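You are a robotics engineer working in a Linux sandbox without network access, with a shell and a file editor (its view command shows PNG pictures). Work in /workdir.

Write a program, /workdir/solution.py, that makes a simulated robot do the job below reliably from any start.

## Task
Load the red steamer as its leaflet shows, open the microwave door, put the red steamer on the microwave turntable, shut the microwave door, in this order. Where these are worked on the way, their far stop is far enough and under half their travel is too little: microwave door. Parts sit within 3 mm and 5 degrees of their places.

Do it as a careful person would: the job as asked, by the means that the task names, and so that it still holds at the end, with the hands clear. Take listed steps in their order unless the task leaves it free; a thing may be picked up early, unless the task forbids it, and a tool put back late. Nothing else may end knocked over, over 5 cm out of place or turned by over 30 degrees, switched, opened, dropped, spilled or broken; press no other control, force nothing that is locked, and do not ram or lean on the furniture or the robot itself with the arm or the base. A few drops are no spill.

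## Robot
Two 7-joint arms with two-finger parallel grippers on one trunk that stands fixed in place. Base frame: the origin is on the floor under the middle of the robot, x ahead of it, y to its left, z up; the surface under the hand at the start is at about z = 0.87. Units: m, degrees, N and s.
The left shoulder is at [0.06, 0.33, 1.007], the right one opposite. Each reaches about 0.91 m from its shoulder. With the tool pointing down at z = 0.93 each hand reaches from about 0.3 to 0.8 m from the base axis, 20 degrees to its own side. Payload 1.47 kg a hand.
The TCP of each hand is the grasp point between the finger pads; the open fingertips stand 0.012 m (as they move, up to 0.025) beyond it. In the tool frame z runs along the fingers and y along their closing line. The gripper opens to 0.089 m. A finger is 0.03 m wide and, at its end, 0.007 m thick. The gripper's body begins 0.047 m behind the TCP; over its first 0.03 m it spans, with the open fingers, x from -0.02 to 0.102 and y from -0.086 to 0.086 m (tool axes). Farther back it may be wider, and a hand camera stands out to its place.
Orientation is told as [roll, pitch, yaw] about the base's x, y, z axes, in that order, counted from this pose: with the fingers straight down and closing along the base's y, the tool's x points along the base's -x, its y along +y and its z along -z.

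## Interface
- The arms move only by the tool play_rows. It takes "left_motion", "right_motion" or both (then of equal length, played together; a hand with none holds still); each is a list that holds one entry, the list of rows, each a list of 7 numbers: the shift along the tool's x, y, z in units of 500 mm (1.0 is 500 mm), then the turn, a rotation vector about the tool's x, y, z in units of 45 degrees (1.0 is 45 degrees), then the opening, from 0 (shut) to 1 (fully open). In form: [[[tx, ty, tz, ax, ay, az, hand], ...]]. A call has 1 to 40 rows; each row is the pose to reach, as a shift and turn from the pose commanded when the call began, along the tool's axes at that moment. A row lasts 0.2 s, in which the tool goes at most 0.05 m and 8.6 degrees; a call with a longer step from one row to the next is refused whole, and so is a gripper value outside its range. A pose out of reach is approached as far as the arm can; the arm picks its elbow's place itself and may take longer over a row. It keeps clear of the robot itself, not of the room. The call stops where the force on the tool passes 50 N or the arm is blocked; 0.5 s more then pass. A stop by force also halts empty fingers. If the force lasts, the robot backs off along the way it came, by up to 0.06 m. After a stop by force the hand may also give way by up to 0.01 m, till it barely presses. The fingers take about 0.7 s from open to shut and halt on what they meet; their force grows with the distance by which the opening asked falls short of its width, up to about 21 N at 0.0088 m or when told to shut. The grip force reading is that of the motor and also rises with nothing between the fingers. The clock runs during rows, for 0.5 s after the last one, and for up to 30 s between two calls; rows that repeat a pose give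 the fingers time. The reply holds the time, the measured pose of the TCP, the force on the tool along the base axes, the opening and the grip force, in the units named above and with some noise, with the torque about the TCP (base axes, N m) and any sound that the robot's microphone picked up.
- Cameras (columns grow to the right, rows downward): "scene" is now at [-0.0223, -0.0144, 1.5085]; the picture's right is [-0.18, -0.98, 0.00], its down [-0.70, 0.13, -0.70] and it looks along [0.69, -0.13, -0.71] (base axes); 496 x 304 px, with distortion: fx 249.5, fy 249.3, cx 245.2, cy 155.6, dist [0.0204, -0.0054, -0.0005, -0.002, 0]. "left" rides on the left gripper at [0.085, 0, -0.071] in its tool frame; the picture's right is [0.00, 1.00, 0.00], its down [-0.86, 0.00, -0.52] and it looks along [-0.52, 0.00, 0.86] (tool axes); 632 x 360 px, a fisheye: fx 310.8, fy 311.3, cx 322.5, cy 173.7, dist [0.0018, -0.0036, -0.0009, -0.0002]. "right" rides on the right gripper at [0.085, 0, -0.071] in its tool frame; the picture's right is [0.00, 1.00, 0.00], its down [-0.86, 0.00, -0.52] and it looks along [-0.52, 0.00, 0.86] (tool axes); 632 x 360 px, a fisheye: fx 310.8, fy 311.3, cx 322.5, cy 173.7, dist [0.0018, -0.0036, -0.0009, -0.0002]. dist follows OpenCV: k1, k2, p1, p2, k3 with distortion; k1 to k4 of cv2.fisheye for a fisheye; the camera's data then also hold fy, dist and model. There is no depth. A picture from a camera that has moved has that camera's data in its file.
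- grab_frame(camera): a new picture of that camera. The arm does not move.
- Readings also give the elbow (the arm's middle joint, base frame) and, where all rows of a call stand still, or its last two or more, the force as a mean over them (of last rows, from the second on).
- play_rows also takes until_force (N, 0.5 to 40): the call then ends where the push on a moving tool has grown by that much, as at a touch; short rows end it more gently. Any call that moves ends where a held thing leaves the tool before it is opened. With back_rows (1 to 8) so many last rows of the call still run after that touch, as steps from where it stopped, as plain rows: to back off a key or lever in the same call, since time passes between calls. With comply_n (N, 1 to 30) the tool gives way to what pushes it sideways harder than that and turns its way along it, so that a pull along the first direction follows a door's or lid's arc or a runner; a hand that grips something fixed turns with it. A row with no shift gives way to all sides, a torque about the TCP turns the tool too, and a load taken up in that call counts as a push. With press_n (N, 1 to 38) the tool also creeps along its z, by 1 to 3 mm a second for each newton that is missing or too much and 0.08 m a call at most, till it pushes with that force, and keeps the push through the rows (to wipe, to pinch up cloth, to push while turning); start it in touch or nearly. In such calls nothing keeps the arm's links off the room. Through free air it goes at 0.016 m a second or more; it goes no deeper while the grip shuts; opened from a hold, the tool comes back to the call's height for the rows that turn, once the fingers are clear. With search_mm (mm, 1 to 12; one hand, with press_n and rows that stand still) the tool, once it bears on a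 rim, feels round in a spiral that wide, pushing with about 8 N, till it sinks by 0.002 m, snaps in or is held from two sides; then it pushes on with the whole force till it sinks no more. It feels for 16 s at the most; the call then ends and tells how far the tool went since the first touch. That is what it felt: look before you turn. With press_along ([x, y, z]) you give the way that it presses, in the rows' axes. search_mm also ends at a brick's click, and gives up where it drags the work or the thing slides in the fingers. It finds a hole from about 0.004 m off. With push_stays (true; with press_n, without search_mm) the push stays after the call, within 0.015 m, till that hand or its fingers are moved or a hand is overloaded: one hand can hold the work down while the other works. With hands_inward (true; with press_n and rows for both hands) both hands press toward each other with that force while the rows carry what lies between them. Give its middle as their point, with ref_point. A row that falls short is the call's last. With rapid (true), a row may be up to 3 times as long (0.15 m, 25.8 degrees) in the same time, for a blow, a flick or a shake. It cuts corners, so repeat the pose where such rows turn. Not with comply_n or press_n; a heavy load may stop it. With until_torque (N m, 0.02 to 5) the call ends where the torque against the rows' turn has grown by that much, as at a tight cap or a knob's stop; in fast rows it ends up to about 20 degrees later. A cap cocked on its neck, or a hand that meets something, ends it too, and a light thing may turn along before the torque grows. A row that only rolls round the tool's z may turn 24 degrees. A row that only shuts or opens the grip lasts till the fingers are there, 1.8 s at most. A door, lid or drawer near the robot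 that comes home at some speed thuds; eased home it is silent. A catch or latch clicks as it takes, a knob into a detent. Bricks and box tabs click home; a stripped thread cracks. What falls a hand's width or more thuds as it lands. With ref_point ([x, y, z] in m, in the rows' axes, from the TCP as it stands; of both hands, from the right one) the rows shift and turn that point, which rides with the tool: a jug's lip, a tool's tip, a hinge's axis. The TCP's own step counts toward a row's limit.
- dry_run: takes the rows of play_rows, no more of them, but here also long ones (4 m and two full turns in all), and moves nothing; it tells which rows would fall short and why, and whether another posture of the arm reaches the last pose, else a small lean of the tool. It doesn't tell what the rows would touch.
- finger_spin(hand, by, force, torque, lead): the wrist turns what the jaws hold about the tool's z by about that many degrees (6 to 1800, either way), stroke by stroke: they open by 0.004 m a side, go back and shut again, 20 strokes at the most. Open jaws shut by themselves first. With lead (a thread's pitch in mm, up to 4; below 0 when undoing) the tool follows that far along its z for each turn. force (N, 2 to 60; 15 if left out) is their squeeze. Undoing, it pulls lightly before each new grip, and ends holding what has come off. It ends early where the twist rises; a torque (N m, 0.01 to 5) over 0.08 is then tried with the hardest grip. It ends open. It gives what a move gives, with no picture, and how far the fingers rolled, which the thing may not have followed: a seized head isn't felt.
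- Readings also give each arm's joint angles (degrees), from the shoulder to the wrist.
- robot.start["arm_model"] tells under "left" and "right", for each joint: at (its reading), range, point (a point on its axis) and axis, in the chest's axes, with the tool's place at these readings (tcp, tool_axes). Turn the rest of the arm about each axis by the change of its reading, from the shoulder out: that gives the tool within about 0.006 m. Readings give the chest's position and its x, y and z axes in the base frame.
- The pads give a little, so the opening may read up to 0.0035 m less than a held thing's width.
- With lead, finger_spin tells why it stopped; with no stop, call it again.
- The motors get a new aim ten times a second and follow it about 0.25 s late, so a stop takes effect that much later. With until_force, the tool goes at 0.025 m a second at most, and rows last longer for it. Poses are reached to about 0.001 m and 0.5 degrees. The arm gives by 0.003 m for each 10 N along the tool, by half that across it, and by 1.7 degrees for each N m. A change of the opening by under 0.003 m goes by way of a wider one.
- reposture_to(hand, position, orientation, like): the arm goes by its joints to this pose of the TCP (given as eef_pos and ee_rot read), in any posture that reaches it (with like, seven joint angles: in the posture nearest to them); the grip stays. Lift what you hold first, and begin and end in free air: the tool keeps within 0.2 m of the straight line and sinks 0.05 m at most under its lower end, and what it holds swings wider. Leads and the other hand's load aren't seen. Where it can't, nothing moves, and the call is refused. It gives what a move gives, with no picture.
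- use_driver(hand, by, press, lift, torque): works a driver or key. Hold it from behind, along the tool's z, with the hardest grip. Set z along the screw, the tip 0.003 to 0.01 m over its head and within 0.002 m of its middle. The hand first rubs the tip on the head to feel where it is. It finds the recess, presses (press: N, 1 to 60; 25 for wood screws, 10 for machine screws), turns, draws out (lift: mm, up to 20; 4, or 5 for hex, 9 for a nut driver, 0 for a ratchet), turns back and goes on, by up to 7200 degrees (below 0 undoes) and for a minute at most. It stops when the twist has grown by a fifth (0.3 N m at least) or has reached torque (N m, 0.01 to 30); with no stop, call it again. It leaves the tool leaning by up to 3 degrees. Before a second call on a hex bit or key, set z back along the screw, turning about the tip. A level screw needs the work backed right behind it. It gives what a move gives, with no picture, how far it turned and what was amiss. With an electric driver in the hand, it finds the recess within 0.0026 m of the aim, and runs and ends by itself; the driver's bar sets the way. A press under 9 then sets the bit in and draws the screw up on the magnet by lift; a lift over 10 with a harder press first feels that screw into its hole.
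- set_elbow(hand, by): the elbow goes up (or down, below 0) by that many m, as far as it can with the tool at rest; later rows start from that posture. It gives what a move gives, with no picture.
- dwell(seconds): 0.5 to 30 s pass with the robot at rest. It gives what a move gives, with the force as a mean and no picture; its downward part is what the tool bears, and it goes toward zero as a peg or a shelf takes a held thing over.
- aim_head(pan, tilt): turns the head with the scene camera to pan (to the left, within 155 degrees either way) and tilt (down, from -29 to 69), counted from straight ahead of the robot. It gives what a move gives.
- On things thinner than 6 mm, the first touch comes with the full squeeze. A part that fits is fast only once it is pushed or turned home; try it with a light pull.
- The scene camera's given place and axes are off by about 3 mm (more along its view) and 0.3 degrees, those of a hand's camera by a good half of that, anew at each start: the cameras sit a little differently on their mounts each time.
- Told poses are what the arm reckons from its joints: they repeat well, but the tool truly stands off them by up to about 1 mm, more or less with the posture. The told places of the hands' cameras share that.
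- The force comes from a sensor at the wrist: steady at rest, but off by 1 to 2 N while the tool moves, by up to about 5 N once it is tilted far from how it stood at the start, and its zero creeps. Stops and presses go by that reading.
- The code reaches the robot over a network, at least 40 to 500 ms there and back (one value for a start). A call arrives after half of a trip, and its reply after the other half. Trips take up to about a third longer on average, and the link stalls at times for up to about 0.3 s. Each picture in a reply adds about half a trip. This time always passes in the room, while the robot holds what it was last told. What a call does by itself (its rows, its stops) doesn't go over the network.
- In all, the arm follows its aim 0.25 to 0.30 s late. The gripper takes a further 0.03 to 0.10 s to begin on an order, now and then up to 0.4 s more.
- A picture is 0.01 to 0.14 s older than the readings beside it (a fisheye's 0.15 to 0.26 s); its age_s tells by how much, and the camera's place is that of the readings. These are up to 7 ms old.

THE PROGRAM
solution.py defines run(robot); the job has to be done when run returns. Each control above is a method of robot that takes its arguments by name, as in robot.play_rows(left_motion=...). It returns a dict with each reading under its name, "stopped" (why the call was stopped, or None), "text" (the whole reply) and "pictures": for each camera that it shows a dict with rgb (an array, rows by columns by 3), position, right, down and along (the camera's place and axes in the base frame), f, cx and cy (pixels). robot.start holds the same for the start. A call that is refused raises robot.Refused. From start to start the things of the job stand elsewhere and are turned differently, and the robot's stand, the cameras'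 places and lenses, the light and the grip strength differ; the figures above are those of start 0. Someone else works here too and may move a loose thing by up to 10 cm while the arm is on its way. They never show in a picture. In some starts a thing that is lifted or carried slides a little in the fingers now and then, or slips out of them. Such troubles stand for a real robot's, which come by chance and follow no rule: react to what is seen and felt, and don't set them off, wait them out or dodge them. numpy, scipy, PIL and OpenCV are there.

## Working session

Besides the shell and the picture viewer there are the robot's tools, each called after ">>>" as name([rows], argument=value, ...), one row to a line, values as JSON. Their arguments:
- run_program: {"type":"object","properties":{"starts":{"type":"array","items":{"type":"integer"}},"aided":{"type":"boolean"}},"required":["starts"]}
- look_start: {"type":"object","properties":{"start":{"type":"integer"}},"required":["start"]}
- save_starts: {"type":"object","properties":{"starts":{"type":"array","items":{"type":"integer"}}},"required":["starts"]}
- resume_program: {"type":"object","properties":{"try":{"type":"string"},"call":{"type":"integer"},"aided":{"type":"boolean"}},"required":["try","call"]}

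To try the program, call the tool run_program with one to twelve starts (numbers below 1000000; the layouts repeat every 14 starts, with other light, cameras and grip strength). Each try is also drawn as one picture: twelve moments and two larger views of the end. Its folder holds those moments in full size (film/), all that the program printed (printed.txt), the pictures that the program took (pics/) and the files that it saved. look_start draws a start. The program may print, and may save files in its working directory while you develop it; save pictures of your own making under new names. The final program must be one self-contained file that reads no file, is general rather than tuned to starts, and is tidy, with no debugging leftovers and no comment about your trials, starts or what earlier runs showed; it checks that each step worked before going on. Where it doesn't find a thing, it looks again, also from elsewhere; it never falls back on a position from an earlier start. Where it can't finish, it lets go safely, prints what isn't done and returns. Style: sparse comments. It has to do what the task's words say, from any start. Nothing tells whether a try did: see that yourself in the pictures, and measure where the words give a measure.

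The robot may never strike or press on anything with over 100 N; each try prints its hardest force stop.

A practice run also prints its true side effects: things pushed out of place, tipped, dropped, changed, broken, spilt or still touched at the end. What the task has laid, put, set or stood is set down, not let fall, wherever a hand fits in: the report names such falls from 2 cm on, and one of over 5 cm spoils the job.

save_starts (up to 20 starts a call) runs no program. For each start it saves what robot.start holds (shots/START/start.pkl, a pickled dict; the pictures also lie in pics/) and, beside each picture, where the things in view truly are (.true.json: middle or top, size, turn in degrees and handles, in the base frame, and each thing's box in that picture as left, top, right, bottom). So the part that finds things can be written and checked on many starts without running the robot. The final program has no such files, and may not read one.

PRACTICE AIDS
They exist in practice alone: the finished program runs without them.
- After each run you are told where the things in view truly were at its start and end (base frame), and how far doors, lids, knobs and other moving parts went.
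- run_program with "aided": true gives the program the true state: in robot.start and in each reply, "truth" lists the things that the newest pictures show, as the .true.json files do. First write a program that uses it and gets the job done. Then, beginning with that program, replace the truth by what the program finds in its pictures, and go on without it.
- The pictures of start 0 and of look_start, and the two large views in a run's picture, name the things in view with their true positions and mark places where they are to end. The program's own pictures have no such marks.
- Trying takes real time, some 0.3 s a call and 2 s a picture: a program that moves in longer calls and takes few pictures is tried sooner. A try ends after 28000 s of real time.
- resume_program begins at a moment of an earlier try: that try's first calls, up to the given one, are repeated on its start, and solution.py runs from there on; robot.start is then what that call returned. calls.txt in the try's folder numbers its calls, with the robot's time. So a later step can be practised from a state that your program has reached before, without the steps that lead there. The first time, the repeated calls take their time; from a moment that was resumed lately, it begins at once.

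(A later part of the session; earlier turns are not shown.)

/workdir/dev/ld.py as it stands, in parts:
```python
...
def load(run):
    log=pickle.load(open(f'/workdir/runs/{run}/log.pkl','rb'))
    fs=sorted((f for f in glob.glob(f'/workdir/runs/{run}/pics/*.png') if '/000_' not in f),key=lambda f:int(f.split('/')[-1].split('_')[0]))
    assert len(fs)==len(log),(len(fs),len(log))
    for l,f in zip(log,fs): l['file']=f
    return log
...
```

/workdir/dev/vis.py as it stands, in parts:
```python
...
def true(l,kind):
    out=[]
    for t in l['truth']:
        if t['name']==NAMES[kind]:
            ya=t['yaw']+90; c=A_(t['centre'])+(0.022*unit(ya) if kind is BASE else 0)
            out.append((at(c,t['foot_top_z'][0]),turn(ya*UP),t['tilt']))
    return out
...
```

```bash
cd /workdir && cat src/b_vision.py
```

```text
# ---------------------------------------------------------------- the things
# A pose is (middle of the foot, axes). The base's handle lies along its -x.

COUNTER = 0.87
HALF = 0.07
WALL = 0.0683
NEST = 0.006
SEAT = 0.0467
FLOOR = 0.01

Kind = namedtuple("Kind", "name height width squeeze tips solids")
BASE = Kind("red base", 0.03, 0.003, 0, 0.009, ())
GREEN = Kind("green basket", 0.05, 0.003, 0, 0.021, ())
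WHITE = Kind("white basket", 0.05, 0.003, 0, 0.021, ())
LID = Kind("lid", 0.01, 0.038, 0, 0.0125, ())
CORN = Kind("corn", 0.032, 0.04, 0.034, 0.008, (((0.02, 0), (0.02, 0.032)),))
DUMPLING = Kind("dumpling", 0.03, 0.035, 0.0305, 0.0055, (
    ((0.0155, 0), (0.0177, 0.005), (0.018, 0.011), (0.0175, 0.016), (0.0145, 0.023), (0.008, 0.029)),))
PLUG = Kind("vent plug", 0.026, 0.0255, 0, 0.0135, (
    ((0.013, 0.012), (0.013, 0.0235), (0.0105, 0.026)), ((0.006, 0), (0.008, 0.004), (0.008, 0.013))))

# Weights of red, green and blue that make a thing stand out.
TINT = {BASE: (1, -0.5, -0.5), LID: (1, -0.5, -0.5), GREEN: (-0.5, 1, -0.5), WHITE: (0.3, 0.3, 0.3),
        CORN: (1, -0.2, -0.8), DUMPLING: None, PLUG: None}


def colour_mask(kind, rgb):
    r, g, b = np.moveaxis(rgb, -1, 0)
    if kind in (BASE, LID):
        return (r - g > 0.2 * r + 8) & (g - b < 0.3 * (r - g))
    if kind is GREEN:
        return g - np.maximum(r, b) > 0.1 * g + 4
    if kind is CORN:
        return (g - b > 0.42 * g + 10) & (g > 0.66 * r) & (g < 1.05 * r)
    return np.ptp(rgb, axis=-1) < (0.55 if kind is DUMPLING else 0.3) * (rgb.max(-1) - 30)


def rim_outline(kind):
    """Points on the outer top edge of a square part, with their outward normals."""
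    out = np.repeat(unit(np.arange(4) * 90.0), 25, 0)
    return out * HALF + np.cross(UP, out) * np.tile(np.linspace(-0.06, 0.06, 25), 4)[:, None] + kind.height * UP, out


def silhouette(kind, eye):
    """Points on the outline of a round thing as seen from `eye`, with their outward normals."""
    ray = kind.height / 2 * UP - eye
    frame = Rotation.align_vectors([ray], [UP])[0].as_matrix()
    hulls = []
    for solid in kind.solids:
        cloud = np.concatenate([r * unit(np.arange(0, 360, 7.5)) + z * UP for r, z in solid])
        seen = (cloud - eye) @ frame
        flat = np.float32(1000 * seen[:, :2] / seen[:, 2:])
        ring = cv2.convexHull(flat, returnPoints=False)[:, 0]
        hulls.append(np.c_[flat, cloud][np.r_[ring, ring[0]]])
    points, normals = [], []
    for hull in hulls:
        run = np.r_[0, np.cumsum(norm(np.diff(hull[:, :2], axis=0)))]
        steps = np.linspace(0, run[-1], int(run[-1] * norm(ray) / 2), endpoint=False)
        even = np.stack([np.interp(steps, run, column) for column in hull.T], 1)
        along = np.roll(even[:, :2], -1, 0) - np.roll(even[:, :2], 1, 0)
        bare = [all(h is hull or cv2.pointPolygonTest(np.float32(h[:, :2]), tuple(e[:2]), False) < 0 for h in hulls) for e in even]
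        points.append(even[bare, 2:])
        normals.append((np.c_[along[:, 1], -along[:, 0]] / norm(along)[:, None] @ frame[:, :2].T)[bare])
    return np.concatenate(points), np.concatenate(normals)


def straight_edges(points, normals, along, tint):
    def model(eye):
        across = np.cross(along, points - eye)
        across *= (np.sign(np.sum(across * normals, 1)) / norm(across))[:, None]
        return points, across, tint
    return model


def edge_model(kind):
    if kind.solids:
        return lambda eye: (*silhouette(kind, eye), TINT[kind])
    points, out = rim_outline(kind)
    return straight_edges(points, out, np.cross(UP, out), TINT[kind])


# The microwave's frame: on the floor under its face, at the door's free edge, x into the cavity.
HINGE = np.array([0.0193, 0.397, 0.0])
POCKET = np.array([0.008, 0.0335, 1.03])
TURNTABLE = np.array([0.1773, 0.203, 0.948])
DOOR_TOP = 1.178


def panel(x, y0, y1, z0, z1, tint, sides="rlbt"):
    """Rows of point, outward normal, direction and tint along the chosen sides of an upright rectangle."""
    ys, zs = np.arange(y0 + 0.008, y1 - 0.007, 0.004), np.arange(z0 + 0.008, z1 - 0.007, 0.004)
    rows = {"r": [(x, y0, z, 0, -1, 0, 0, 0, 1) for z in zs], "l": [(x, y1, z, 0, 1, 0, 0, 0, 1) for z in zs],
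            "b": [(x, y, z0, 0, 0, -1, 0, 1, 0) for y in ys], "t": [(x, y, z1, 0, 0, 1, 0, 1, 0) for y in ys]}
    return [(*row, *tint) for side in sides for row in rows[side]]


KEYPAD = np.array(panel(0, -0.09, -0.008, 0.9155, 1.16, (-1, 0, 1)) + panel(0, -0.084, -0.016, 1.118, 1.15, (-0.3, 0, -0.3)))
DOOR = np.array(panel(0.008, 0.025, 0.0465, 0.985, 1.099, (-0.3, -0.3, -0.3), "l")
                + panel(0.01, 0.075, 0.348, 0.963, 1.115, (-0.7, 0, 0.2)) + panel(0, 0, 0.4, 0.904, 1.17, (0.7, 0, -0.2), "b"))


# ---------------------------------------------------------------- vision

class View:
    """A picture with its lens. `offset` corrects the camera's mount; `hidden` holds groups of balls to blank out."""

    def __init__(self, picture, offset, hidden):
        self.lens, self.offset = picture, offset
        axes = np.array([picture["right"], picture["down"], picture["along"]]).T
        self.mount = np.array(picture["position"]), turn(turn_of(axes))
        self.rgb = np.float32(picture["rgb"])
        mask = np.zeros(self.rgb.shape[:2], np.uint8)
        rows, columns = np.indices(mask.shape)
        if picture.get("model") == "fisheye":
            mask[np.hypot(columns - picture["cx"], rows - picture["cy"]) > 1.02 * picture["f"]] = 1
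        star = np.array([d / norm(d) for d in itertools.product((-1.0, 0.0, 1.0), repeat=3) if any(d)])
        for balls in hidden:
            cloud = (balls[:, None, :3] + balls[:, None, 3:] * star).reshape(-1, 3)
            ray = cloud - self.mount[0]
            cloud = cloud[ray @ axes[:, 2] > 0.3 * norm(ray)]
            if len(cloud) > 2:
                cv2.fillConvexPoly(mask, cv2.convexHull(np.int32(self.project(cloud))), 1)
        self.rgb[mask > 0] = np.nan

    def pose(self, offset=None):
        offset = self.offset if offset is None else offset
        return compose(self.mount, (offset[:3], turn(offset[3:])))

    def project(self, points, offset=None):
        (p, R), lens = self.pose(offset), self.lens
        x, y, z = np.moveaxis((points - p) @ R, -1, 0)
        k = lens.get("dist", [0] * 4)
        if lens.get("model") == "fisheye":
            r = np.hypot(x, y) + 1e-12
            angle = np.arctan2(r, z)
            gain = angle * np.polyval([*k[::-1], 1], np.minimum(angle, 1.3) ** 2) / r
        else:
            z = np.maximum(z, 1e-3)
            gain = np.polyval([k[1], k[0], 1], np.minimum((x * x + y * y) / (z * z), 2)) / z
        return np.stack([lens["f"] * gain * x + lens["cx"], lens.get("fy", lens["f"]) * gain * y + lens["cy"]], -1)

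    def sample(self, points):
        pixels = np.float32(self.project(points)).reshape(len(points), -1, 2)
        return cv2.remap(self.rgb, pixels, None, cv2.INTER_LINEAR, borderValue=(np.nan,) * 3).reshape(points.shape)

    def edges(self, points, normals, reach, tint):
        """Where the edge next to each point is seen, and how strong it is."""
        steps = np.linspace(-1.5, 1.5, 61) * reach
        rays = points - self.mount[0]
        along = np.cross(normals, rays) / self.lens["f"]
        line = points[:, None] + steps[:, None] * normals[:, None]
        rgb = np.mean([self.sample(line + k * along[:, None]) for k in (-1.5, 0, 1.5)], 0)
        pixel = np.median(norm(rays)) / self.lens["f"] / (steps[1] - steps[0])
        slope = ndimage.gaussian_filter1d(rgb, max(0.8 * pixel, 1), axis=1, order=1, mode="nearest", truncate=2.5) * max(pixel, 1)
        if tint is None:
            strength = np.hypot(slope.mean(-1), 3 * (slope[..., 0] - slope[..., 2]))
        else:
            strength = -np.sum(slope * np.reshape(tint, (-1, 1, 3)), -1)
        seen = np.isfinite(strength[:, 22:39]).all(1)
        strength = np.nan_to_num(strength)
        peaks = strength * (strength >= ndimage.maximum_filter1d(strength, 3))
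        k = 8 + np.argmax((peaks * np.exp(-(steps / reach) ** 2))[:, 8:-8], 1)
        a, b, c = (strength[np.arange(len(k)), k + j] for j in (-1, 0, 1))
        shift = steps[k] + np.clip((c - a) / (2 * (2 * b - a - c) + 1e-6), -0.5, 0.5) * (steps[1] - steps[0])
        return points + shift[:, None] * normals, np.where(seen, b, np.nan)


def fit(model, pose, views, shift, swing, reaches=(0.006, 0.003, 0.002), calibrate=False, tolerance=0.001):
    """Draws a model onto the edges in the views. Gives the pose and the share of edge points that agree."""
    spread = np.r_[np.broadcast_to(shift, 3), np.broadcast_to(swing, 3), np.repeat([0.002, 0.2], 3) * calibrate]
    offset, x = views[0].offset, np.zeros(12)

    def posed(x):
        return pose[0] + (x * spread)[:3], turn((x * spread)[3:6]) @ pose[1]

    def misfit(x):
        p, R = posed(x)
        return np.concatenate([np.sum((view.project(p + local @ R.T, view.offset + (x * spread)[6:]) - pixel) * gauge, 1)
                               for view, local, pixel, gauge, _ in found])

    for reach in reaches:
        (p, R), found = posed(x), []
        for view in views:
            local, normals, tint = model((view.mount[0] - p) @ R)
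            nudge = compose(view.pose(), inverse(view.pose(view.offset + (x * spread)[6:])))
            points, normals = nudge[0] + (p + local @ R.T) @ nudge[1].T, normals @ R.T
            points, strength = view.edges(points, normals, reach, tint)
            seen = np.isfinite(strength)
            pixel = view.project(points[seen])
            gauge = (view.project((points + 1e-4 * normals)[seen]) - pixel) / 1e-4
            found.append((view, local[seen], pixel, gauge / norm(gauge)[:, None] ** 2, strength[seen]))
        strength = np.concatenate([f[4] for f in found])
        if len(strength) < 15:
            return pose, 0.0
        for _ in range(5):
            error = misfit(x)
            weight = np.clip(strength / 6, 0, 1) / (1 + (error / (0.2 * reach)) ** 2) / (0.25 * reach) ** 2
            J = np.stack([(misfit(x + 1e-3 * e) - error) * 1e3 if s else 0 * error for e, s in zip(np.eye(12), spread)], 1)
            x -= np.linalg.solve(J.T @ (J * weight[:, None]) + np.eye(12), J.T @ (weight * error) + x)
    share = np.mean((np.abs(misfit(x)) < tolerance) & (strength > 1.5))
    if calibrate and share > 0.6:
        offset += (x * spread)[6:]
    return posed(x), share


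class Plan:
    """What the views show on one plane: colours and the directions of edges."""

    def __init__(self, views, centre, half, z, cell=0.001, axes=np.eye(3)):
        x, y = (np.arange(c - h, c + h, cell) for c, h in zip(centre, np.broadcast_to(half, 2)))
        self.grid, self.cell = np.stack(np.broadcast_arrays(x[:, None], y, z), -1) @ axes.T, cell
        self.rgb, self.field, total = 0, 0, 0
        for view in views:
            rgb = view.sample(self.grid)
            smooth = cv2.GaussianBlur(np.log(rgb + 25), (5, 5), 0.8)
            gx, gy = np.gradient(3 * smooth - 2 * smooth.mean(-1, keepdims=True), axis=(0, 1))
            power = np.nan_to_num((gx * gx + gy * gy).mean(-1))
            field = np.stack([(gx * gx - gy * gy).mean(-1), 2 * (gx * gy).mean(-1)], -1)
            field /= np.sqrt(power * cv2.dilate(power, np.ones((5, 5))))[..., None] + 4e-4
            rays = view.mount[0] - self.grid
            weight = np.float32((rays @ axes[:, 2] / norm(rays)) ** 8 * (power > 0))[..., None]
            self.rgb += np.nan_to_num(rgb) * weight
            self.field += np.nan_to_num(field) * weight
            total += weight
        self.rgb /= total + 1e-6
        self.field /= total + 0.02

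    def correlate(self, image, points, weights):
        size = int(np.abs(points[:, :2]).max() / self.cell) + 2
        kernel = np.zeros((2 * size + 1,) * 2, np.float32)
        np.add.at(kernel, tuple(np.int32(np.round(points[:, :2] / self.cell)).T + size), weights / len(points))
        return cv2.filter2D(np.float32(image), -1, cv2.GaussianBlur(kernel, (3, 3), 0.6), borderType=cv2.BORDER_CONSTANT)

    def match(self, points, normals):
        angle = 2 * np.arctan2(normals[:, 1], normals[:, 0])
        return self.correlate(self.field[..., 0], points, np.cos(angle)) + self.correlate(self.field[..., 1], points, np.sin(angle))

    def search(self, outlines, mask, least, apart, inset=0.003):
        """The best places for any of the outlines where the mask holds inside them: (score, place, which)."""
        scores = np.array([self.match(p, n) * np.minimum(1, 1.3 * self.correlate(mask, p - inset * n, 1.0)) for p, n in outlines])
        best, hits = scores.max(0), []
        while best.max() > least and len(hits) < 12:
            i, j = np.unravel_index(best.argmax(), best.shape)
            hits.append((best[i, j], self.grid[i, j], scores[:, i, j].argmax()))
            best[norm(self.grid - self.grid[i, j]) < apart] = 0
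        return hits


def spot_squares(kind, views, centre, half, z):
    points, normals = rim_outline(kind)
    turns = turn(np.arange(0, 90, 2.5)[:, None] * UP)
    plan = Plan(views, centre, half, z + kind.height, 0.002)
    hits = plan.search([(points @ R.T, normals @ R.T) for R in turns], colour_mask(kind, plan.rgb), 0.15, 0.1, 0.012)
    return [(score, (at(p, z), turns[k])) for score, p, k in hits]


def spot_rounds(kind, views, centre, half, z):
    turns = [np.eye(3)]
    if kind is not DUMPLING:
        turns += [turn(90 * unit(az)) for az in np.arange(0, 180 if kind is CORN else 360, 20.0)]
    middle, hits = kind.height / 2 * UP, []
    for group, rise in ((turns[:1], 0.014 if kind is DUMPLING else kind.height - 0.003), (turns[1:], kind.width / 2)):
        if group:
            outlines = [silhouette(kind, R[2]) for R in group]
            outlines = [((p - middle) @ R.T, n @ R.T) for (p, n), R in zip(outlines, group)]
            plan = Plan(views, centre, half, z + rise)
            for score, p, k in plan.search(outlines, colour_mask(kind, plan.rgb), 0.22, 0.022):
                hits.append((score, (at(p, z) if len(group) == 1 else p - group[k] @ middle, group[k])))
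    return sorted(hits, key=lambda hit: -hit[0])


def spot_microwave(views):
    face, best = np.concatenate([KEYPAD, DOOR]), (0, None)
    for yaw, x in itertools.product((0, -5, 5, -10, 10), np.arange(0.48, 0.8, 0.008)):
        R = turn(yaw * UP)
        plan = Plan(views, (0.1, 1.03), (0.6, 0.16), x, 0.004, R[:, [1, 2, 0]])
        score = plan.match(face[:, 1:3] - (0, 1.03), face[:, 4:6])[:, 40]
        if score.max() > best[0]:
            best = score.max(), (at(plan.grid[score.argmax(), 40], 0), R)
    return best


def face_model(rows):
    return straight_edges(*np.split(rows, 4, 1))
```

```bash
cd /workdir && cat dev/dbg.py dev/e14.py dev/vis.py dev/fake.py dev/ld.py
```

```text
def show(A, tag=""):
    extra = [l for l in A.text.split("\n") if not l.startswith(("left", "right", "chest", "head", "time", "stops so"))]
    print(tag, A.p.round(4).tolist(), "F", A.force.round(1).tolist(), "w", A.width, "q", A.q.round().astype(int).tolist(), [e[:90] for e in extra] or "")
def truth(robot, name, cam="scene"):
    return [t for t in robot.grab_frame(camera=cam)["truth"] if t["name"] == name]
def S(ts): return [(t["centre"], t.get("yaw"), t.get("tilt")) for t in ts]
A_ = np.array
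def kitchen(o=(0,0,0), door=None):
    def B(l,h): return box(A_(l)+o,A_(h)+o)
    obs=[B([.425,-1.5,0],[1.2,.5,.87]),B([.18,-1.5,0],[.5,-.25,.87]),B([.42,.444,0],[1.2,1.2,2]),B([.615,-.135,.87],[1,.37,1.185]),B([.72,-1.5,1.3],[1.2,.5,2])]
    if door is not None: obs.append(block(A_([.634,.351,0])+o+.2*unit(-90-door),(.2,.022),.9,1.18,-90-door))
    return obs

import pickle, time
from collections import namedtuple
COUNTER=0.87; HALF=0.07
Kind = namedtuple("Kind", "name height sink width squeeze tips")
BASE = Kind("red steamer", 0.03, 0, 0.003, 0, 0.008)
GREEN = Kind("green steamer basket", 0.05, 0.006, 0.003, 0, 0.022)
WHITE = Kind("white steamer basket", 0.05, 0.006, 0.003, 0, 0.022)
LID = Kind("red steamer lid", 0.01, 0.006, 0.038, 0, 0.013)
CORN = Kind("corn piece", 0.032, 0.04, 0.0405, 0.035, 0.009)
DUMPLING = Kind("dumpling", 0.03, 0.04, 0.035, 0.0305, 0.005)
PLUG = Kind("white vent plug", 0.026, 0.012, 0.0255, 0, 0.014)

class Job:
    def __init__(s, robot):
        s.robot=robot; s.log=[]; s.known={}; s.door=None; s.stack=None; s.skip=None
        s.R=Arm(robot,"right",s.room); s.L=Arm(robot,"left",s.room); s.R.other,s.L.other=s.L,s.R
        d=[t for t in robot.start["truth"] if t["name"]=="microwave door"][0]
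        s.o=at(A_(d["pivot"])-[.634,.351,0],0); s.all={}; s.rng=np.random.default_rng(int(abs(s.R.q.sum())*100))
    def room(s):
        o=s.o
        obs=kitchen(o,s.door)+[post(A_([.53,-.54,0])+o,.042,.87,.967),post(A_([.545,-.68,0])+o,.042,.87,.967),box(A_([.84,-.5,.87])+o,A_([1,-.13,.93])+o),box(A_([.87,-.5,.87])+o,A_([1,-.13,1.15])+o)]
        return obs
    def snap(s,arm,tag):
        cam=arm if isinstance(arm,str) else arm.side
        r=s.robot.grab_frame(camera=cam); s.T=r["truth"]
        a=s.R if cam!="left" else s.L
        s.log.append(dict(tag=tag,cam=cam,truth=s.T,p=a.p,R=a.R,width=a.width,q=(s.L.q,s.R.q),o=s.o))
        for t in s.T:
            if "foot_top_z" in t and "key" not in t["name"] and t["name"] not in ("corn piece","dumpling"):
                if t["name"] in s.all and norm(A_(t["centre"])-s.all[t["name"]])>.004 and t["name"]!=s.skip: print("MOVED",tag,t["name"],s.all[t["name"]],t["centre"])
                s.all[t["name"]]=A_(t["centre"])
    def poses(s,kind):
        out=[]
        for t in s.T:
            if t["name"]==kind.name:
                ya=t["yaw"]+90; c=A_(t["centre"])+(0.022*unit(ya) if kind is BASE else 0)
                out.append((at(c,t["foot_top_z"][0]),ya,t["tilt"]))
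        return out
    def look(s,point,tag,height=.19,yaws=None,lean=28):
        A=s.R; b=heading(point-A.chain.shoulder); opts=[]
        for yaw in (b+A_([0,-45,45,-90,90]) if yaws is None else yaws):
            for ln in (lean,lean+17):
                R=down(yaw,ln,yaw); p=point+height*UP-R@EYE-height*np.tan(np.radians(max(0,ln-31)))*unit(yaw)
                if clearance(hand_balls(p,R,SPAN),s.room())<.015: continue
                r=A.plan([(p,R)])
                if r: opts.append((r[0][0]-1e-4*norm(r[0][1]-A.q)-1e-3*ln,p,R)); break
        if not opts: print("no look",tag,point); return
        A.travel(max(opts,key=lambda o:o[0])[1:]); A.grip(SPAN if not len(A.load) else A.opening); s.snap(A,tag)
    def find(s,kind,near,tag,**kw):
        s.look(near+kind.height*UP,tag,**kw)
        return min(s.poses(kind),key=lambda t:norm(t[0]-near))
    def pick(s,kind,pose,grasps,others=()):
        A=s.R; op=kind.width+.02; opts=[]
        for g,cost in grasps:
            gap=min(clearance(hand_balls(*x,op),s.room()[2:]+list(others)) for x in (g,backed(g,.05)))
            opts.append((min(gap,.015)-cost,g))
        best=[]
        for m,g in sorted(opts,key=lambda o:-o[0]):
            r=A.plan([backed(g,.06),g,raised(g,.07)])
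            if r: best.append((m+.3*r[0][0],g,m))
            if len(best)>=6: break
        if not best: raise Trouble("no grasp")
        _,g,m=max(best,key=lambda o:o[0])
        if m<.01: print("tight",kind.name,round(m,3),g[1][:,2].round(2))
        A.travel(backed(g,.06),g,raised(g,.07)); A.opening=op; A.settle(*backed(g,.06)); s.snap(A,"hover "+kind.name)
        now=s.poses(kind)
        if now and min(norm(t[0]-pose[0]) for t in now)>.003: print("MOVED at hover",kind.name,pose[0]); return None
        s.skip=kind.name
        if A.touch(g[0],4,.004): show(A,"hit going down "+kind.name); A.move(*backed(g,.06)); return None
        A.settle(*g); A.grip(kind.squeeze)
        if abs(A.width-kind.width)>.005: show(A,"bad width "+kind.name); A.grip(op); A.move(*backed(g,.06)); return None
        hold=compose(inverse((A.p,A.R)),pose); w0=A.width
        if kind is BASE: print("grip",[l for l in A.text.split("\n") if "right_gripper" in l])
        A.load=moved(A_([(x,y,.025,.025) for x in (-.05,0,.05) for y in (-.05,0,.05)] if kind.sink<.01 else [(0,0,.02,.02)]),*hold)
        if not A.move(*raised(g,.07),step=.015): show(A,"LIFT "+kind.name); print(A.stopped)
        s.snap(A,"lifted "+kind.name); s.check(kind,hold,"lifted")
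        return hold
    def check(s,kind,hold,tag):
        A=s.R; e=compose((A.p,A.R),hold); now=s.poses(kind)
        if not now: print("UNSEEN",tag,kind.name); return
        t=min(now,key=lambda t:norm(t[0]-e[0]))
        if norm(t[0]-e[0])>.0022 or t[2]>1: print("SLID",tag,kind.name,((t[0]-e[0])@A.R*1000).round(1),t[2],A.width,round(A.p[2],3))
    def put(s,kind,hold,targets,others=(),force=3,err=0):
        A=s.R; opts=[]
        for t in targets:
            g=compose(t,inverse(hold)); up=.035+kind.sink
            r=A.plan([raised(g,up),g,raised(g,.07)])
            if r: opts.append((r[0][0]-1e-4*norm(r[0][1]-A.q),g))
        g=max(opts,key=lambda o:o[0])[1]
        g=g[0]+err,g[1]
        if not A.travel(raised(g,up),g,raised(g,.07)): show(A,"TRAVEL "+kind.name); print(A.stopped); s.snap(A,"lost"); A.load=EMPTY; return
        if not A.settle(*raised(g,up-.015)): show(A,"OVER "+kind.name); print(A.stopped)
        s.snap(A,"over "+kind.name); s.check(kind,hold,"over")
        hit=A.touch(g[0]+.01*UP,force,.004) or A.touch(g[0]-.006*UP,force)
        dz=A.p[2]-g[0][2]
        if abs(dz)>.002 or np.any(err): print("put",kind.name,hit,round(dz*1000,1),(err*1000*np.ones(3)@A.R).round(1),str(A.stopped)[30:90] if "changed" not in str(A.stopped) else "")
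        if kind is PLUG:
            A.touch(g[0]-.006*UP,14); print("plug",round((A.p[2]-g[0][2])*1000,1),"snap" in A.text)
        if A.p[2]-g[0][2]>.003 and np.any(err):
            A.move(A.p+.004*UP); A.settle(at(g[0]-err,A.p[2]),g[1]); A.touch(g[0]-err-.006*UP,14 if kind is PLUG else force); print(" again",round((A.p[2]-g[0][2])*1000,1))
        A.grip(kind.width+(.006 if kind.sink>.02 else .016)); A.load=EMPTY; A.move(*backed((A.p,A.R),.06),step=.012)
    def fetch_square(s,kind,near):
        for k in range(4):
            c,ya,tilt=s.find(kind,near,"find "+kind.name); near=c
            b=heading(c-s.R.chain.shoulder); G=[]
            for w in range(4):
                if kind is BASE and w==2: continue
                for yaw in (ya+90*w+90,ya+90*w-90):
                    for lean in (0,12,24) if abs(wrap(yaw-b))<60 else (0,):
                        R=down(yaw,lean,yaw); tip=c+(0 if kind is LID else .0683)*unit(ya+90*w)+(kind.tips+.013*np.sin(np.radians(lean)))*UP
                        G.append(((tip-.0248*R[:,2],R),lean*5e-4))
            others=[block(p,(.07,.07),.87,p[2]+k.height,y) for k,(p,y) in s.known.items() if k is not kind]
            hold=s.pick(kind,(c,turn(ya*UP)),G,others)
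            if hold: return hold
        raise Trouble("fetch")
    def fetch_round(s,kind,near,offset=0):
        for k in range(4):
            c,ya,tilt=s.find(kind,near,"find "+kind.name,height=.17); near=c
            if tilt>20: print("TILTED",kind.name,c); s.look(c+[.05,0,.02],"tilted"); return None
            b=heading(c-s.R.chain.shoulder); G=[]
            for yaw in range(0,360,15):
                for lean in (0,10,20):
                    R=down(yaw,lean,b); tip=c+(kind.tips+.015*np.sin(np.radians(lean)))*UP-offset*R[:,0]
                    G.append(((tip-.0245*R[:,2],R),lean*1e-3+3e-5*abs(wrap(yaw-b))))
            others=[post(t[0],.02,.87,t[0][2]+.032) for k in (CORN,DUMPLING,PLUG) for t in s.poses(k) if norm(t[0]-c)>.005]+[block(s.stack[0],(.07,.07),.87,s.stack[0][2],s.stack[1])]
            hold=s.pick(kind,(c,np.eye(3)),G,others)
            if hold: return hold
        raise Trouble("fetch")
    def err(s,lo,hi): return s.rng.uniform(lo,hi)*.001*unit(s.rng.uniform(0,360))
    def run(s):
        R,L,o=s.R,s.L,s.o
        L.travel((A_([.33,.17,1.12])+o,down(0,60,0))); L.grip(SPAN); s.snap(L,"oven far")
        found={}
        for x,y in ((.66,-.27),(.66,-.47),(.5,-.47),(.5,-.27),(.34,-.36),(.34,-.72)):
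            s.look(A_([x,y,.87])+o,"survey",height=.31,yaws=None if x<.4 else (0,-30))
            for k in (BASE,GREEN,WHITE,LID,CORN,DUMPLING,PLUG):
                for t in s.poses(k):
                    if all(norm(t[0]-x)>.01 for x in found.setdefault(k,[])): found[k].append(t[0])
                    if k.sink<.01: s.known[k]=t[:2]
        c=s.known[BASE][0]
        for yaw,h,lean in ((-90,.19,28),(-60,.25,15),(0,.19,10),(90,.19,28),(125,.16,35)): s.look(c+.03*UP,"calib",h,[yaw],lean)
        hold=s.fetch_square(BASE,c); ya=-75.; c=A_([.32,-.311,.87])+o
        s.put(BASE,hold,[(c,turn(ya*UP))]); last=BASE
        for kind,food in ((GREEN,CORN),(WHITE,DUMPLING),(LID,PLUG)):
            c,y,_=s.find(last,c,"stack "+last.name); s.known[last]=c,y; ya+=wrap(y-ya,90)
            c=c+(last.height-.006)*UP
            hold=s.fetch_square(kind,s.known[kind][0])
            s.put(kind,hold,[(c,turn((ya+90*k)*UP)) for k in range(4)],force=4,err=s.err(1,3.5))
            c2,y,tilt=s.find(kind,c,"stack "+kind.name); print(" ->",((c2-c)*1000).round(1),round(wrap(y-ya,90)),tilt); last=kind
            s.stack=(c+kind.height*UP,ya)
            for k,near in enumerate(sorted(found[food],key=lambda p:norm(p-c))[:4]):
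                a=ya+45+90*k; out=abs(wrap(a-15))<90
                hold=s.fetch_round(food,near,0 if food is PLUG else .004 if out else -.004)
                if not hold: continue
                x=heading(inverse(hold)[1][:,0])
                if food is PLUG: s.put(food,hold,[(c2+.016*UP,turn(y*UP)) for y in range(0,360,45)],err=s.err(1,3))
                else:
                    seat=c+.0467*unit(a)+.01*UP
                    s.put(food,hold,[(seat,turn((a+(0 if out else 180)-x)*UP))],force=2)
                s.look(s.stack[0],"filled "+kind.name)
                if food is not PLUG:
                    t=min(s.poses(food),key=lambda t:norm(t[0]-seat))
                    if norm(t[0]-seat)>.002 or t[2]>1: print(" food off",((t[0]-seat)*1000).round(1),t[2])
        R.travel((A_([.35,-.6,1.15]),down(-30)))
        tip=A_([0,-.048,.0125]); t=A_([.6227,-.0125,1.03])+o
        for az,dip,roll,d in ((-36,0,0,.1),(-36,0,0,.04),(-10,10,0,.14),(-30,10,-80,.12),(-45,15,80,.12)):
            O=level(az,dip,roll)
            try: L.travel((t-d*O[:,2]-O@tip*(roll==0),O)); L.grip(SPAN); s.snap(L,"oven")
            except Trouble as e: print(e)

def run(robot):
    j=Job(robot); t=time.process_time()
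    try: j.run()
    except Trouble as e: print("TROUBLE",e)
    finally:
        pickle.dump(j.log,open("log.pkl","wb")); print("cpu",round(time.process_time()-t))
import sys,time; sys.path.insert(0,'/workdir/dev')
from ld import *
exec(open('/workdir/src/a_arm.py').read()); exec(open('/workdir/src/b_vision.py').read())
np.set_printoptions(suppress=True,linewidth=170,precision=4)
A_=np.array
NAMES={BASE:'red steamer',GREEN:'green steamer basket',WHITE:'white steamer basket',LID:'red steamer lid',CORN:'corn piece',DUMPLING:'dumpling',PLUG:'white vent plug'}
def fingers(p,R,w):
    b=hand_balls(p,R,w)+[0,0,0,.002]
    return [b[k+i:k+j] for k in (0,17) for i,j in ((0,11),(10,12),(11,13))]
def view(l,off=None):
    return View(picture(l['file']),np.zeros(6) if off is None else off,fingers(l['p'],l['R'],l['width']) if l['cam']!='scene' else [])
def true(l,kind):
    out=[]
    for t in l['truth']:
        if t['name']==NAMES[kind]:
            ya=t['yaw']+90; c=A_(t['centre'])+(0.022*unit(ya) if kind is BASE else 0)
            out.append((at(c,t['foot_top_z'][0]),turn(ya*UP),t['tilt']))
    return out
def draw(v,model,pose,size=70,sc=2):
    X,n,_=model((v.mount[0]-pose[0])@pose[1]); uv=v.project(pose[0]+X@pose[1].T); c=uv.mean(0)
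    M=np.array([[sc,0,size*sc-c[0]*sc],[0,sc,size*sc-c[1]*sc]]); im=cv2.warpAffine(np.nan_to_num(v.rgb,nan=60),M,(int(2*size*sc),)*2,flags=cv2.INTER_CUBIC)
    for u in (uv-c+size)*sc: cv2.circle(im,(int(round(u[0])),int(round(u[1]))),0,(0,255,255),-1)
    return im
import pickle
class Fake:
    class Refused(Exception): pass
    def __init__(s, n=1, q=None, things=()):
        s.start=pickle.load(open(f'/workdir/shots/{n}/start.pkl','rb')); s.things=things
        s.C={k:Chain(s.start,k) for k in ('left','right')}
        s.q={k:np.array(s.start[k+'_joint angles']) for k in s.C}; s.q.update(q or {}); s.w={k:SPAN for k in s.C}
        s.start.update(s.reply())
    def reply(s):
        r={'stopped':None,'text':''}
        for k,C in s.C.items():
            p,R=C.fk(s.q[k])[:2]
            r.update({k+'_eef_pos':p[0],k+'_ee_rot':Rotation.from_matrix(R[0]@DOWN).as_euler('xyz',degrees=True),k+'_joint angles':s.q[k],k+'_width':s.w[k],k+'_force':[0,0,0]})
        return r
    def play_rows(s,**kw):
        for k,C in s.C.items():
            if k+'_motion' in kw:
                p,R=C.fk(s.q[k])[:2]; p,R=p[0],R[0]
                for r in np.array(kw[k+'_motion'][0]):
                    q,ok=C.ik(p+R@r[:3]*.5,R@turn(r[3:6]*45),s.q[k][None],20); s.q[k]=q[0]; s.w[k]=r[6]*SPAN
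                    if not ok[0]: print('SHORT',k)
        return s.reply()
    def reposture_to(s,hand,position,orientation,like): s.q[hand]=np.array(like); return s.reply()
    def dwell(s,seconds): return s.reply()
    def grab_frame(s,camera): return {'truth':s.things}
import pickle,glob,json,cv2,numpy as np
def load(run):
    log=pickle.load(open(f'/workdir/runs/{run}/log.pkl','rb'))
    fs=sorted((f for f in glob.glob(f'/workdir/runs/{run}/pics/*.png') if '/000_' not in f),key=lambda f:int(f.split('/')[-1].split('_')[0]))
    assert len(fs)==len(log),(len(fs),len(log))
    for l,f in zip(log,fs): l['file']=f
    return log
def picture(f):
    d=json.load(open(f[:-4]+'.json')); d['rgb']=cv2.imread(f)[...,::-1].copy(); return d
def tile(ims,cols,name='a'):
    h=max(i.shape[0] for i in ims)+2;w=max(i.shape[1] for i in ims)+2
    M=np.zeros((-(-len(ims)//cols)*h,cols*w,3),np.uint8)
    for k,i in enumerate(ims):
        if i.ndim==2: i=np.dstack([i]*3)
        M[k//cols*h:k//cols*h+i.shape[0],k%cols*w:k%cols*w+i.shape[1]]=np.clip(i,0,255)
    cv2.imwrite('/workdir/dev/v/'+name+'.png',M[...,::-1])
def label(im,t):
    im=np.ascontiguousarray(np.clip(im,0,255).astype(np.uint8)); cv2.putText(im,str(t),(3,12),0,0.42,(0,255,0),1); return im
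```

```bash
cd /workdir && cat dev/e10.py; echo ------; cat dev/e11.py; echo -----; cat dev/e12.py; echo ------; cat dev/e13.py
```

```text
import pickle
def run(robot):
    R = Arm(robot, "right"); L = Arm(robot, "left")
    print("arm_model" in robot.start)
    C=Chain(START,"left")
    def T(name,A=None): return [t for t in (A or R).pic()["truth"] if t["name"]==name]
    def S(ts): return [(t["centre"],t["yaw"],t["tilt"]) for t in ts]
    def door(): print([x["now"] for x in robot.grab_frame(camera="scene")["truth"] if x["name"]=="microwave door"])
    c=np.array([0.365,-0.339,0]); c2=np.array([0.33,-0.315,0])
    R.repo(at(c,1.12), rpy(0,0,220), [0,-30,0,110,0,90,-35])
    R.go(at(c,1.021),grip=0.06); R.go(grip=0,hold=3); R.go(at(c2,1.020),rpy(0,0,140),step=0.002); R.go(grip=0.06,hold=3); R.go(at(c2,1.12))
    R.go([0.33,-0.22,1.12],rpy(0,0,270))
    s=T("red steamer")[0]; ya=s["yaw"]+90; c=np.array(s["centre"])+0.022*u(ya)
    R.go([0.55,-0.36,1.12],rpy(0,0,150))
    tip=np.array([0,-0.048,0.0125])
    O=level(-36,0); d=u(-36)
    t=np.array([0.6227,-0.0125,1.03]); piv=np.array([0.634,0.351,1.03]); t0=t+0.021*d-O@tip
    def arc(a): M=Rot.from_euler("z",-a,degrees=True).as_matrix(); return piv+M@(t0-piv),M@O
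    P=[(t0-0.12*d,O),(t0,O),arc(18),(arc(18)[0]-0.07*u(-54),arc(18)[1])]
    L.repo(*P[0],best(C,P)); L.show()
    L.go(t-0.02*d-O@tip, O); L.go(t-0.02*d-O@tip, O)
    L.go(t0, O, step=0.002, hold=0, until_force=5); L.show("in")
    t0=L.p.copy()-[0,0.002,0]
    path(L,[arc(a) for a in np.linspace(0.5,18,36)]); L.show("pulled"); door()
    L.go(L.p-0.07*u(-54),step=0.004); L.show("out"); door()
    def top(a,z=1.17): return at(piv+0.28*u(-90-a),z),rpy(0,0,270-a)
    L.go(at(L.p,1.2),level(-54,20)); L.show(); L.repo(*top(35,1.25),best(C,[top(35,1.25),top(18,1.205),top(18),top(50),top(95)])); L.show(); L.go(*top(18,1.205)); L.show("over")
    L.go(*top(18),step=0.004,until_force=5); L.show("straddle")
    path(L,[top(a) for a in np.linspace(20,95,40)]); L.show("swung"); door()
    L.go(at(L.p,1.22)); L.go([0.42,0.1,1.22],rpy(0,0,180)); 
    O=side(ya,0)
    p=at(c-(0.07+0.027)*u(ya),0.887)
    P=[([0.5,0.05,1.1],side(-15,10)),([0.6,0.157,1.02],side(0,0)),([0.40,-0.1,1.0],side(-50,0)),(p-0.06*u(ya)+0.08*Z,O),(p-0.06*u(ya),O),(p,O)]
    L.repo(*P[0],best(C,P,lambda q:q[5]<0)); L.show(); L.pic()
    L.go(*P[1]); L.show(); L.pic()
    L.go([0.68,0.157,1.03],side(0,5)); L.pic(); L.go([0.68,0.157,1.0],side(0,10)); L.pic(); L.go(*P[1])
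    L.go(*P[2],grip=0.05); L.show(); robot.grab_frame(camera="scene")
    L.go(p-0.06*u(ya)+0.08*Z,O); L.show()
    L.go(p-0.06*u(ya),O); L.show(); L.pic(); L.go(p,O,step=0.004,until_force=3); L.show("at"); L.pic()
    L.go(grip=0,hold=3); L.show("grip")
    for dz in (0.004,0.012,0.02,0.03):
        L.go(p+dz*Z,O,step=0.002,hold=5); L.show(dz); print(S(T("red steamer")))
    L.pic()
    robot.dwell(seconds=10);  print(S(T("red steamer")))
------

def run(robot):
    st={"door":100}
    room=lambda: kitchen(door=st["door"])+[post((.332,-.316),.1,.87,1.025)]
    R=Arm(robot,"right",room); L=Arm(robot,"left",room); R.other,L.other=L,R
    def door(): print("door",[x["now"] for x in truth(robot,"microwave door")])
    piv=A_([.634,.351,0])
    def top(a,z=1.18,off=0): return at(piv+.32*unit(-90-a)+off*unit(-a),z),down(55-a)
    # probe
    L.grip(0)
    O=level(0,35); tip=A_([-.015,0,.0245])
    def P(x,z): return A_([x,.157+(x-.792)*np.tan(np.radians(0)),z])-O@tip,O
    L.travel(P(.58,1.0),P(.72,.95)); show(L,"front")
    for x in (.65,.66,.668,.674,.68,.686,.692,.70,.71,.73,.79):
        L.move(*P(x,.972)); h=L.touch(P(x,.92)[0],3); print("probe",x,h,(L.p+L.R@tip).round(4),L.force); L.move(*P(x,.972))
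    L.move(*P(.58,1.0))
    L.travel((A_([.33,.2,1.3]),down(0))); show(L,"park")
    s=truth(robot,"red steamer")[0]; ya=s["yaw"]+90; c=A_(s["centre"])+0.022*unit(ya); print(c,ya)
    O=level(ya,0,90); p=at(c-.097*unit(ya),.887)
    az=15; t=A_([.785,.157,.985])-.097*unit(az)
    Ps=[(p-.07*unit(ya)+.12*UP,O),(p-.07*unit(ya),O),(p,O),(p+.11*UP,O),(at(t,1.0)-.25*unit(az),level(az,0,90)),(t,level(az,6,90))]
    R.grip(.05); R.travel(*Ps); show(R,"ready")
    R.settle(*Ps[1]); R.move(*Ps[2],step=.005); R.grip(0); show(R,"grip")
    R.move(p+.02*UP,O,step=.002); R.move(*Ps[3],step=.01); show(R,"up")
    R.move(*Ps[4],step=.015,swing=3); show(R,"front"); print(S(truth(robot,"red steamer")))
-----

def run(robot):
    st={"door":100}
    room=lambda: kitchen(door=st["door"])
    R=Arm(robot,"right",room); L=Arm(robot,"left",room); R.other,L.other=L,R
    R.opening=0
    def door(): print("door",[x["now"] for x in truth(robot,"microwave door")])
    def st_(): print([(t["name"][-12:],t.get("centre",t.get("top")),t.get("yaw"),t.get("tilt")) for t in robot.grab_frame(camera="right")["truth"] if "steamer" in t["name"] or "turnt" in t["name"]])
    az=15; c=A_([.792,.157,0]); u=unit(az)
    def P(r,z,dip): return at(c-r*u,z),level(az,dip,90)
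    R.move(*P(.33,.993,-1),step=.01); R.move(*P(.24,.993,-1),step=.01); show(R,"in")
    R.move(*P(.1545,.993,4),step=.006); show(R,"over"); st_()
    R.touch(P(.1545,.97,4)[0],4); show(R,"down"); st_()
    R.grip(.024); show(R,"open"); R.grip(.032); show(R,"open"); st_()
    R.move(R.p-.055*R.R[:,2],step=.005); R.grip(0); show(R,"out")
    def Q(r,z): return at(c-r*u,z)-.0245*level(az,8,90)[:,2],level(az,8,90)
    R.settle(*Q(.182,.985))
    for r,z in ((.16,.985),(.145,.984),(.13,.978),(.12,.974),(.114,.974)):
        R.move(*Q(r,z),step=.002); show(R,r); st_()
    R.move(*Q(.14,.99),step=.005); R.move(*Q(.33,1.0)); st_()
    R.travel((A_([.35,-.4,1.15]),down(0))); show(R,"park")
    piv=A_([.634,.351,0])
    def top(a,z=1.18,off=0): return at(piv+.32*unit(-90-a)+off*unit(-a),z),down(55-a)
    L.travel(top(109,1.25),top(109),top(60),top(30),top(4)); L.move(*top(109)); show(L,"behind")
    L.play([top(a) for a in np.linspace(108,12,60)]); show(L,"swung"); door()
    for a in (10,8,7,6.5,6,5.5,5):
        L.move(*top(a),step=.002); show(L,a); door()
        if L.force[0]<-15: break
    L.move(*top(10)); L.move(*top(15,1.25)); door()
------

def run(robot):
    st={"door":100}
    room=lambda: kitchen(door=st["door"])
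    R=Arm(robot,"right",room); L=Arm(robot,"left",room); R.other,L.other=L,R
    def door(): print("door",[x["now"] for x in truth(robot,"microwave door")])
    piv=A_([.634,.351,0])
    def top(a,off,z=1.155):
        O=down(-.8*a,np.interp(a,[20,85],[45,0]),-.8*a)
        return at(piv+np.interp(a,[20,85],[.28,.32])*unit(-90-a)+off*unit(-a),z)-.0245*O[:,2],O
    L.travel(top(100,-.05,1.23),*[top(a,-.04) for a in (100,75,50)]); L.move(*top(100,-.05)); show(L,"behind")
    L.play([top(a,-.04) for a in np.linspace(100,50,30)]); show(L,"swung"); door()
    st["door"]=50
    L.move(*top(50,-.07,1.23))
    L.travel(top(50,-.07,1.23),*[top(a,-.04) for a in (50,25,0)]); L.move(*top(50,-.06)); show(L,"behind")
    L.play([top(a,-.04) for a in np.linspace(50,8,30)]); show(L,"swung"); door()
    for a in (4,2,1,0,-1,-2,-3):
        L.move(*top(a,-.04),step=.002); show(L,a); door()
        if L.force[0]<-15: break
    L.move(*top(0,-.1)); door()
    L.move(*top(0,-.15,1.23)); L.grip(SPAN); st["door"]=0
    for P in ((A_([.47,.05,1.0]),level(-20,0)),(A_([.55,.0,1.0]),level(-10,0))):
        L.travel(P); robot.grab_frame(camera="left")
```

```bash
cd /workdir && cat dev/t3.py; echo -----; cat dev/t4.py; echo ----; cat dev/t5.py; ls shots shots/0 shots/0/pics; python3 -c "
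import json,glob
for f in sorted(glob.glob('shots/0/**/*scene*.true.json',recursive=True)):
    for t in (lambda d: d if isinstance(d,list) else d.get('things',d))(json.load(open(f))): print(t)
" | cut -c1-330
```

```text
exec(open('/workdir/dev/vis.py').read())
for run in ('019_start7','019_start2'):
    log=load(run); off=np.zeros(6); o=log[0]['o']
    L=[l for l in log if l['tag']=='calib']; V=[view(l,off) for l in L]; t=true(L[0],BASE)[0]
    pose,q=fit(edge_model(BASE),(t[0]+.002,t[1]),V,.005,(.3,.3,3),(.006,.003,.002,.002),calibrate=True,tolerance=.0004)
    print(run,'calib',off,pose[0]-t[0],q)
    for v in V: p,q=fit(edge_model(BASE),pose,[v],.005,3); print('  ',(p[0]-pose[0])*1000,turn_of(p[1]@pose[1].T),q)
    L=[l for l in log if l['tag']=='survey']; V=[view(l,off) for l in L]
    for kind in NAMES:
        T=[t for l in L for t in true(l,kind)]; t0=time.time()
        H=spot_rounds(kind,V,A_([.55,-.35,0])+o,(.33,.3),.872) if kind.solids else spot_squares(kind,V,A_([.5,-.6,0])+o,(.35,.5),.872)
        print(kind.name,round(time.time()-t0,1),[(round(float(s),2),int(1000*min(norm((p[0]+p[1][:,2]*kind.height/2-t[0])[:2]) for t in T)),'' if p[1][2,2]>.9 else 'L') for s,p in H[:9]])
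-----
exec(open('/workdir/dev/vis.py').read())
import os
for n in sorted(map(int,os.listdir('shots'))):
    S=pickle.load(open(f'shots/{n}/start.pkl','rb'))
    o=A_([t for t in json.load(open(f'shots/{n}/pics/000_left.true.json'))['things'] if t['name']=='microwave door'][0]['pivot'])-HINGE
    hid={}; allb=[]
    for k in ('left','right'):
        C=Chain(S,k); q=A_(S[k+'_joint angles']); p,R=C.fk(q)[:2]; hid[k]=fingers(p[0],R[0],SPAN); l,h=C.balls(q,SPAN); allb+=[l[0][i:i+2] for i in range(13)]+[h[0]]
    V=[View(S['pictures'][k],np.zeros(6),hid.get(k,allb)) for k in ('scene','left','right')]; t=time.time()
    s,p=spot_microwave(V); p2,q=fit(face_model(np.r_[KEYPAD,DOOR]),p,V,(.02,.02,0),(0,0,3),(.02,.012,.008),tolerance=.004)
    print(n,round(s,2),((p[0]-o)*1000)[:2].round(),turn_of(p[1])[2].round(),((p2[0]-o)*1000)[:2].round(),turn_of(p2[1])[2].round(1),round(q,2),round(time.time()-t,1))
----
exec(open('/workdir/dev/vis.py').read())
log=load('019_start7'); o=log[0]['o']; off=np.zeros(6); V=[view(l,off) for l in log if l['tag']=='oven']
t=A_([.6147,-.046,0])+o
p,q=fit(face_model(np.r_[KEYPAD,DOOR]),(t,np.eye(3)),V,(.01,.01,.002),(0,0,2),(.006,.003,.002,.002),calibrate=True); print(p[0]-t,turn_of(p[1]),q,off)
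rows=np.r_[KEYPAD,DOOR]; cut=np.r_[0,1+np.nonzero(norm(np.diff(rows[:,:3],axis=0))>.005)[0],len(rows)]
for a,b in zip(cut,cut[1:]):
    out=[]
    for v in V:
        X,n,tint=face_model(rows[a:b])((v.mount[0]-p[0])@p[1]); X=p[0]+X@p[1].T; Y,s=v.edges(X,n,.003,tint); k=np.nan_to_num(s)>2
        out.append((round(float(np.median(((Y-X)*n).sum(1)[k]))*1000,1),int(np.median(s[k]))) if k.sum()>3 else None)
    print(rows[a,:6],out)
for run in ('019_start7','019_start2'):
    log=load(run); off=np.zeros(6)
    L=[l for l in log if l['tag']=='calib']; V=[view(l,off) for l in L]; t=true(L[0],BASE)[0]
    fit(edge_model(BASE),(t[0]+.002,t[1]),V,.005,(.3,.3,3),(.006,.003,.002,.002),calibrate=True)
    for i,l in enumerate(log):
        w=l['tag'].split(' ',1)
        if len(w)<2 or w[1] not in NAMES.values(): continue
        kind=[k for k in NAMES if NAMES[k]==w[1]][0]; v=view(l,off)
        if w[0] in ('find','stack') and not kind.solids:
            t=true(l,kind)[0]; H=spot_squares(kind,[v],t[0],.2,t[0][2]); p,q=fit(edge_model(kind),H[0][1],[v],.01,3); r=turn_of(p[1]@t[1].T)
            h=fit(edge_model(kind),p,[view(log[i+1],off)],(.005,.005,0),(0,0,2)) if w[0]=='find' else (p,0)
            print(l['tag'],[round(float(h[0]),2) for h in H[:2]],((p[0]-t[0])*1000).round(1),np.degrees(p[1][:2,2]).round(1),round(q,2),'hover',((h[0][0]-p[0])*1000).round(1),round(h[1],2))
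        if w[0]=='find' and kind.solids:
            T=true(l,kind); H=spot_rounds(kind,[v],v.mount[0],.05,.872); out=[]
            for s,p in H[:3]:
                p,q=fit(edge_model(kind),p,[v],(.005,.005,0),0,(.003,.002)); out.append((round(float(s),2),round(float(q),2)))
            p,q=fit(edge_model(kind),H[0][1],[v],(.005,.005,0),0,(.003,.002)); t=min(T,key=lambda t:norm(t[0]-p[0]))
            p2,q2=fit(edge_model(kind),p,[view(log[i+1],off)],(0,0,.003),0,(.003,.002))
            print(l['tag'],out,((p2[0]-t[0])*1000).round(1),round(q2,2))
        if w[0]=='filled' and kind is not LID:
            f=CORN if kind is GREEN else DUMPLING; t=true(l,kind)[0]; T=true(l,f); out=[]
            for s,p in spot_rounds(f,[v],t[0],.08,t[0][2]+.01):
                if p[1][2,2]<.9: continue
                p,q=fit(edge_model(f),p,[v],(.005,.005,0),0,(.003,.002)); out.append((round(float(s),2),round(float(q),2),round(float(min(norm((t[0]-p[0])[:2]) for t in T))*1000,1)))
            print('filled',f.name,out)
shots:
0
1
10
11
12
13
14
2
21
23
26
3
4
40
5
54
6
7
8
9

shots/0:
pics
start.pkl

shots/0/pics:
000_left.json
000_left.png
000_left.true.json
000_right.json
000_right.png
000_right.true.json
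000_scene.json
000_scene.png
000_scene.true.json
{'name': 'red steamer', 'centre': [0.321, -0.358, 0.885], 'size': [0.14, 0.184, 0.03], 'yaw': 101.0, 'tilt': 0, 'foot_top_z': [0.87, 0.9], 'handles': [[0.392, -0.344, 0.887]], 'box': [310, 181, 381, 246]}
{'name': 'green steamer basket', 'centre': [0.296, -0.562, 0.899], 'size': [0.14, 0.14, 0.05], 'yaw': -87.0, 'tilt': 0, 'foot_top_z': [0.874, 0.924], 'box': [373, 182, 453, 228]}
{'name': 'corn piece', 'centre': [0.527, -0.173, 0.886], 'size': [0.041, 0.041, 0.032], 'yaw': 15.0, 'tilt': 0, 'foot_top_z': [0.87, 0.902], 'box': [256, 157, 269, 172]}
{'name': 'corn piece', 'centre': [0.74, -0.422, 0.886], 'size': [0.041, 0.041, 0.032], 'yaw': 59.0, 'tilt': 0, 'foot_top_z': [0.87, 0.902], 'box': [304, 113, 315, 125]}
{'name': 'corn piece', 'centre': [0.615, -0.356, 0.89], 'size': [0.041, 0.041, 0.032], 'yaw': -90.0, 'tilt': 0, 'foot_top_z': [0.874, 0.906], 'box': [298, 133, 311, 147]}
{'name': 'corn piece', 'centre': [0.593, -0.422, 0.89], 'size': [0.041, 0.041, 0.032], 'yaw': 123.0, 'tilt': 0, 'foot_top_z': [0.874, 0.906], 'box': [317, 135, 330, 149]}
{'name': 'white steamer basket', 'centre': [0.313, -0.725, 0.899], 'size': [0.14, 0.14, 0.05], 'yaw': -180.0, 'tilt': 0, 'foot_top_z': [0.874, 0.924]}
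{'name': 'dumpling', 'centre': [0.623, -0.231, 0.889], 'size': [0.036, 0.036, 0.03], 'yaw': 147.0, 'tilt': 0, 'foot_top_z': [0.874, 0.904], 'box': [266, 139, 277, 148]}
{'name': 'dumpling', 'centre': [0.514, -0.25, 0.889], 'size': [0.036, 0.036, 0.03], 'yaw': -25.0, 'tilt': 0, 'foot_top_z': [0.874, 0.904], 'box': [279, 159, 290, 170]}
{'name': 'dumpling', 'centre': [0.555, -0.356, 0.889], 'size': [0.036, 0.036, 0.03], 'yaw': -90.0, 'tilt': 0, 'foot_top_z': [0.874, 0.904], 'box': [305, 147, 315, 157]}
{'name': 'dumpling', 'centre': [0.527, -0.414, 0.889], 'size': [0.036, 0.036, 0.03], 'yaw': -109.0, 'tilt': 0, 'foot_top_z': [0.874, 0.904], 'box': [323, 151, 334, 161]}
{'name': 'red steamer lid', 'centre': [0.314, -0.902, 0.888], 'size': [0.14, 0.14, 0.028], 'yaw': -87.0, 'tilt': 0, 'foot_top_z': [0.874, 0.902]}
{'name': 'white vent plug', 'centre': [0.501, -0.311, 0.887], 'size': [0.026, 0.026, 0.026], 'yaw': 140.0, 'tilt': 0, 'foot_top_z': [0.874, 0.9], 'box': [299, 160, 308, 168]}
{'name': 'microwave door', 'centre': [0.638, 0.154, 1.039], 'handles': [[0.619, -0.021, 1.034]], 'moves': 'turns', 'axis': [0.0, 0.0, -1.0], 'pivot': [0.634, 0.351, 1.04], 'now': 0.0, 'shut_open': [0.0, 100.0], 'box': [55, 73, 219, 160]}
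{'name': 'microwave turntable', 'top': [0.792, 0.157, 0.948], 'size': [0.2, 0.2], 'yaw': -90.0}
{'name': 'power level key', 'centre': [0.615, -0.08, 1.096], 'handles': [[0.614, -0.08, 1.096]], 'moves': 'slides', 'axis': [1.0, -0.01, 0.0], 'now': -0.0, 'shut_open': [0.0, 0.001]}
```

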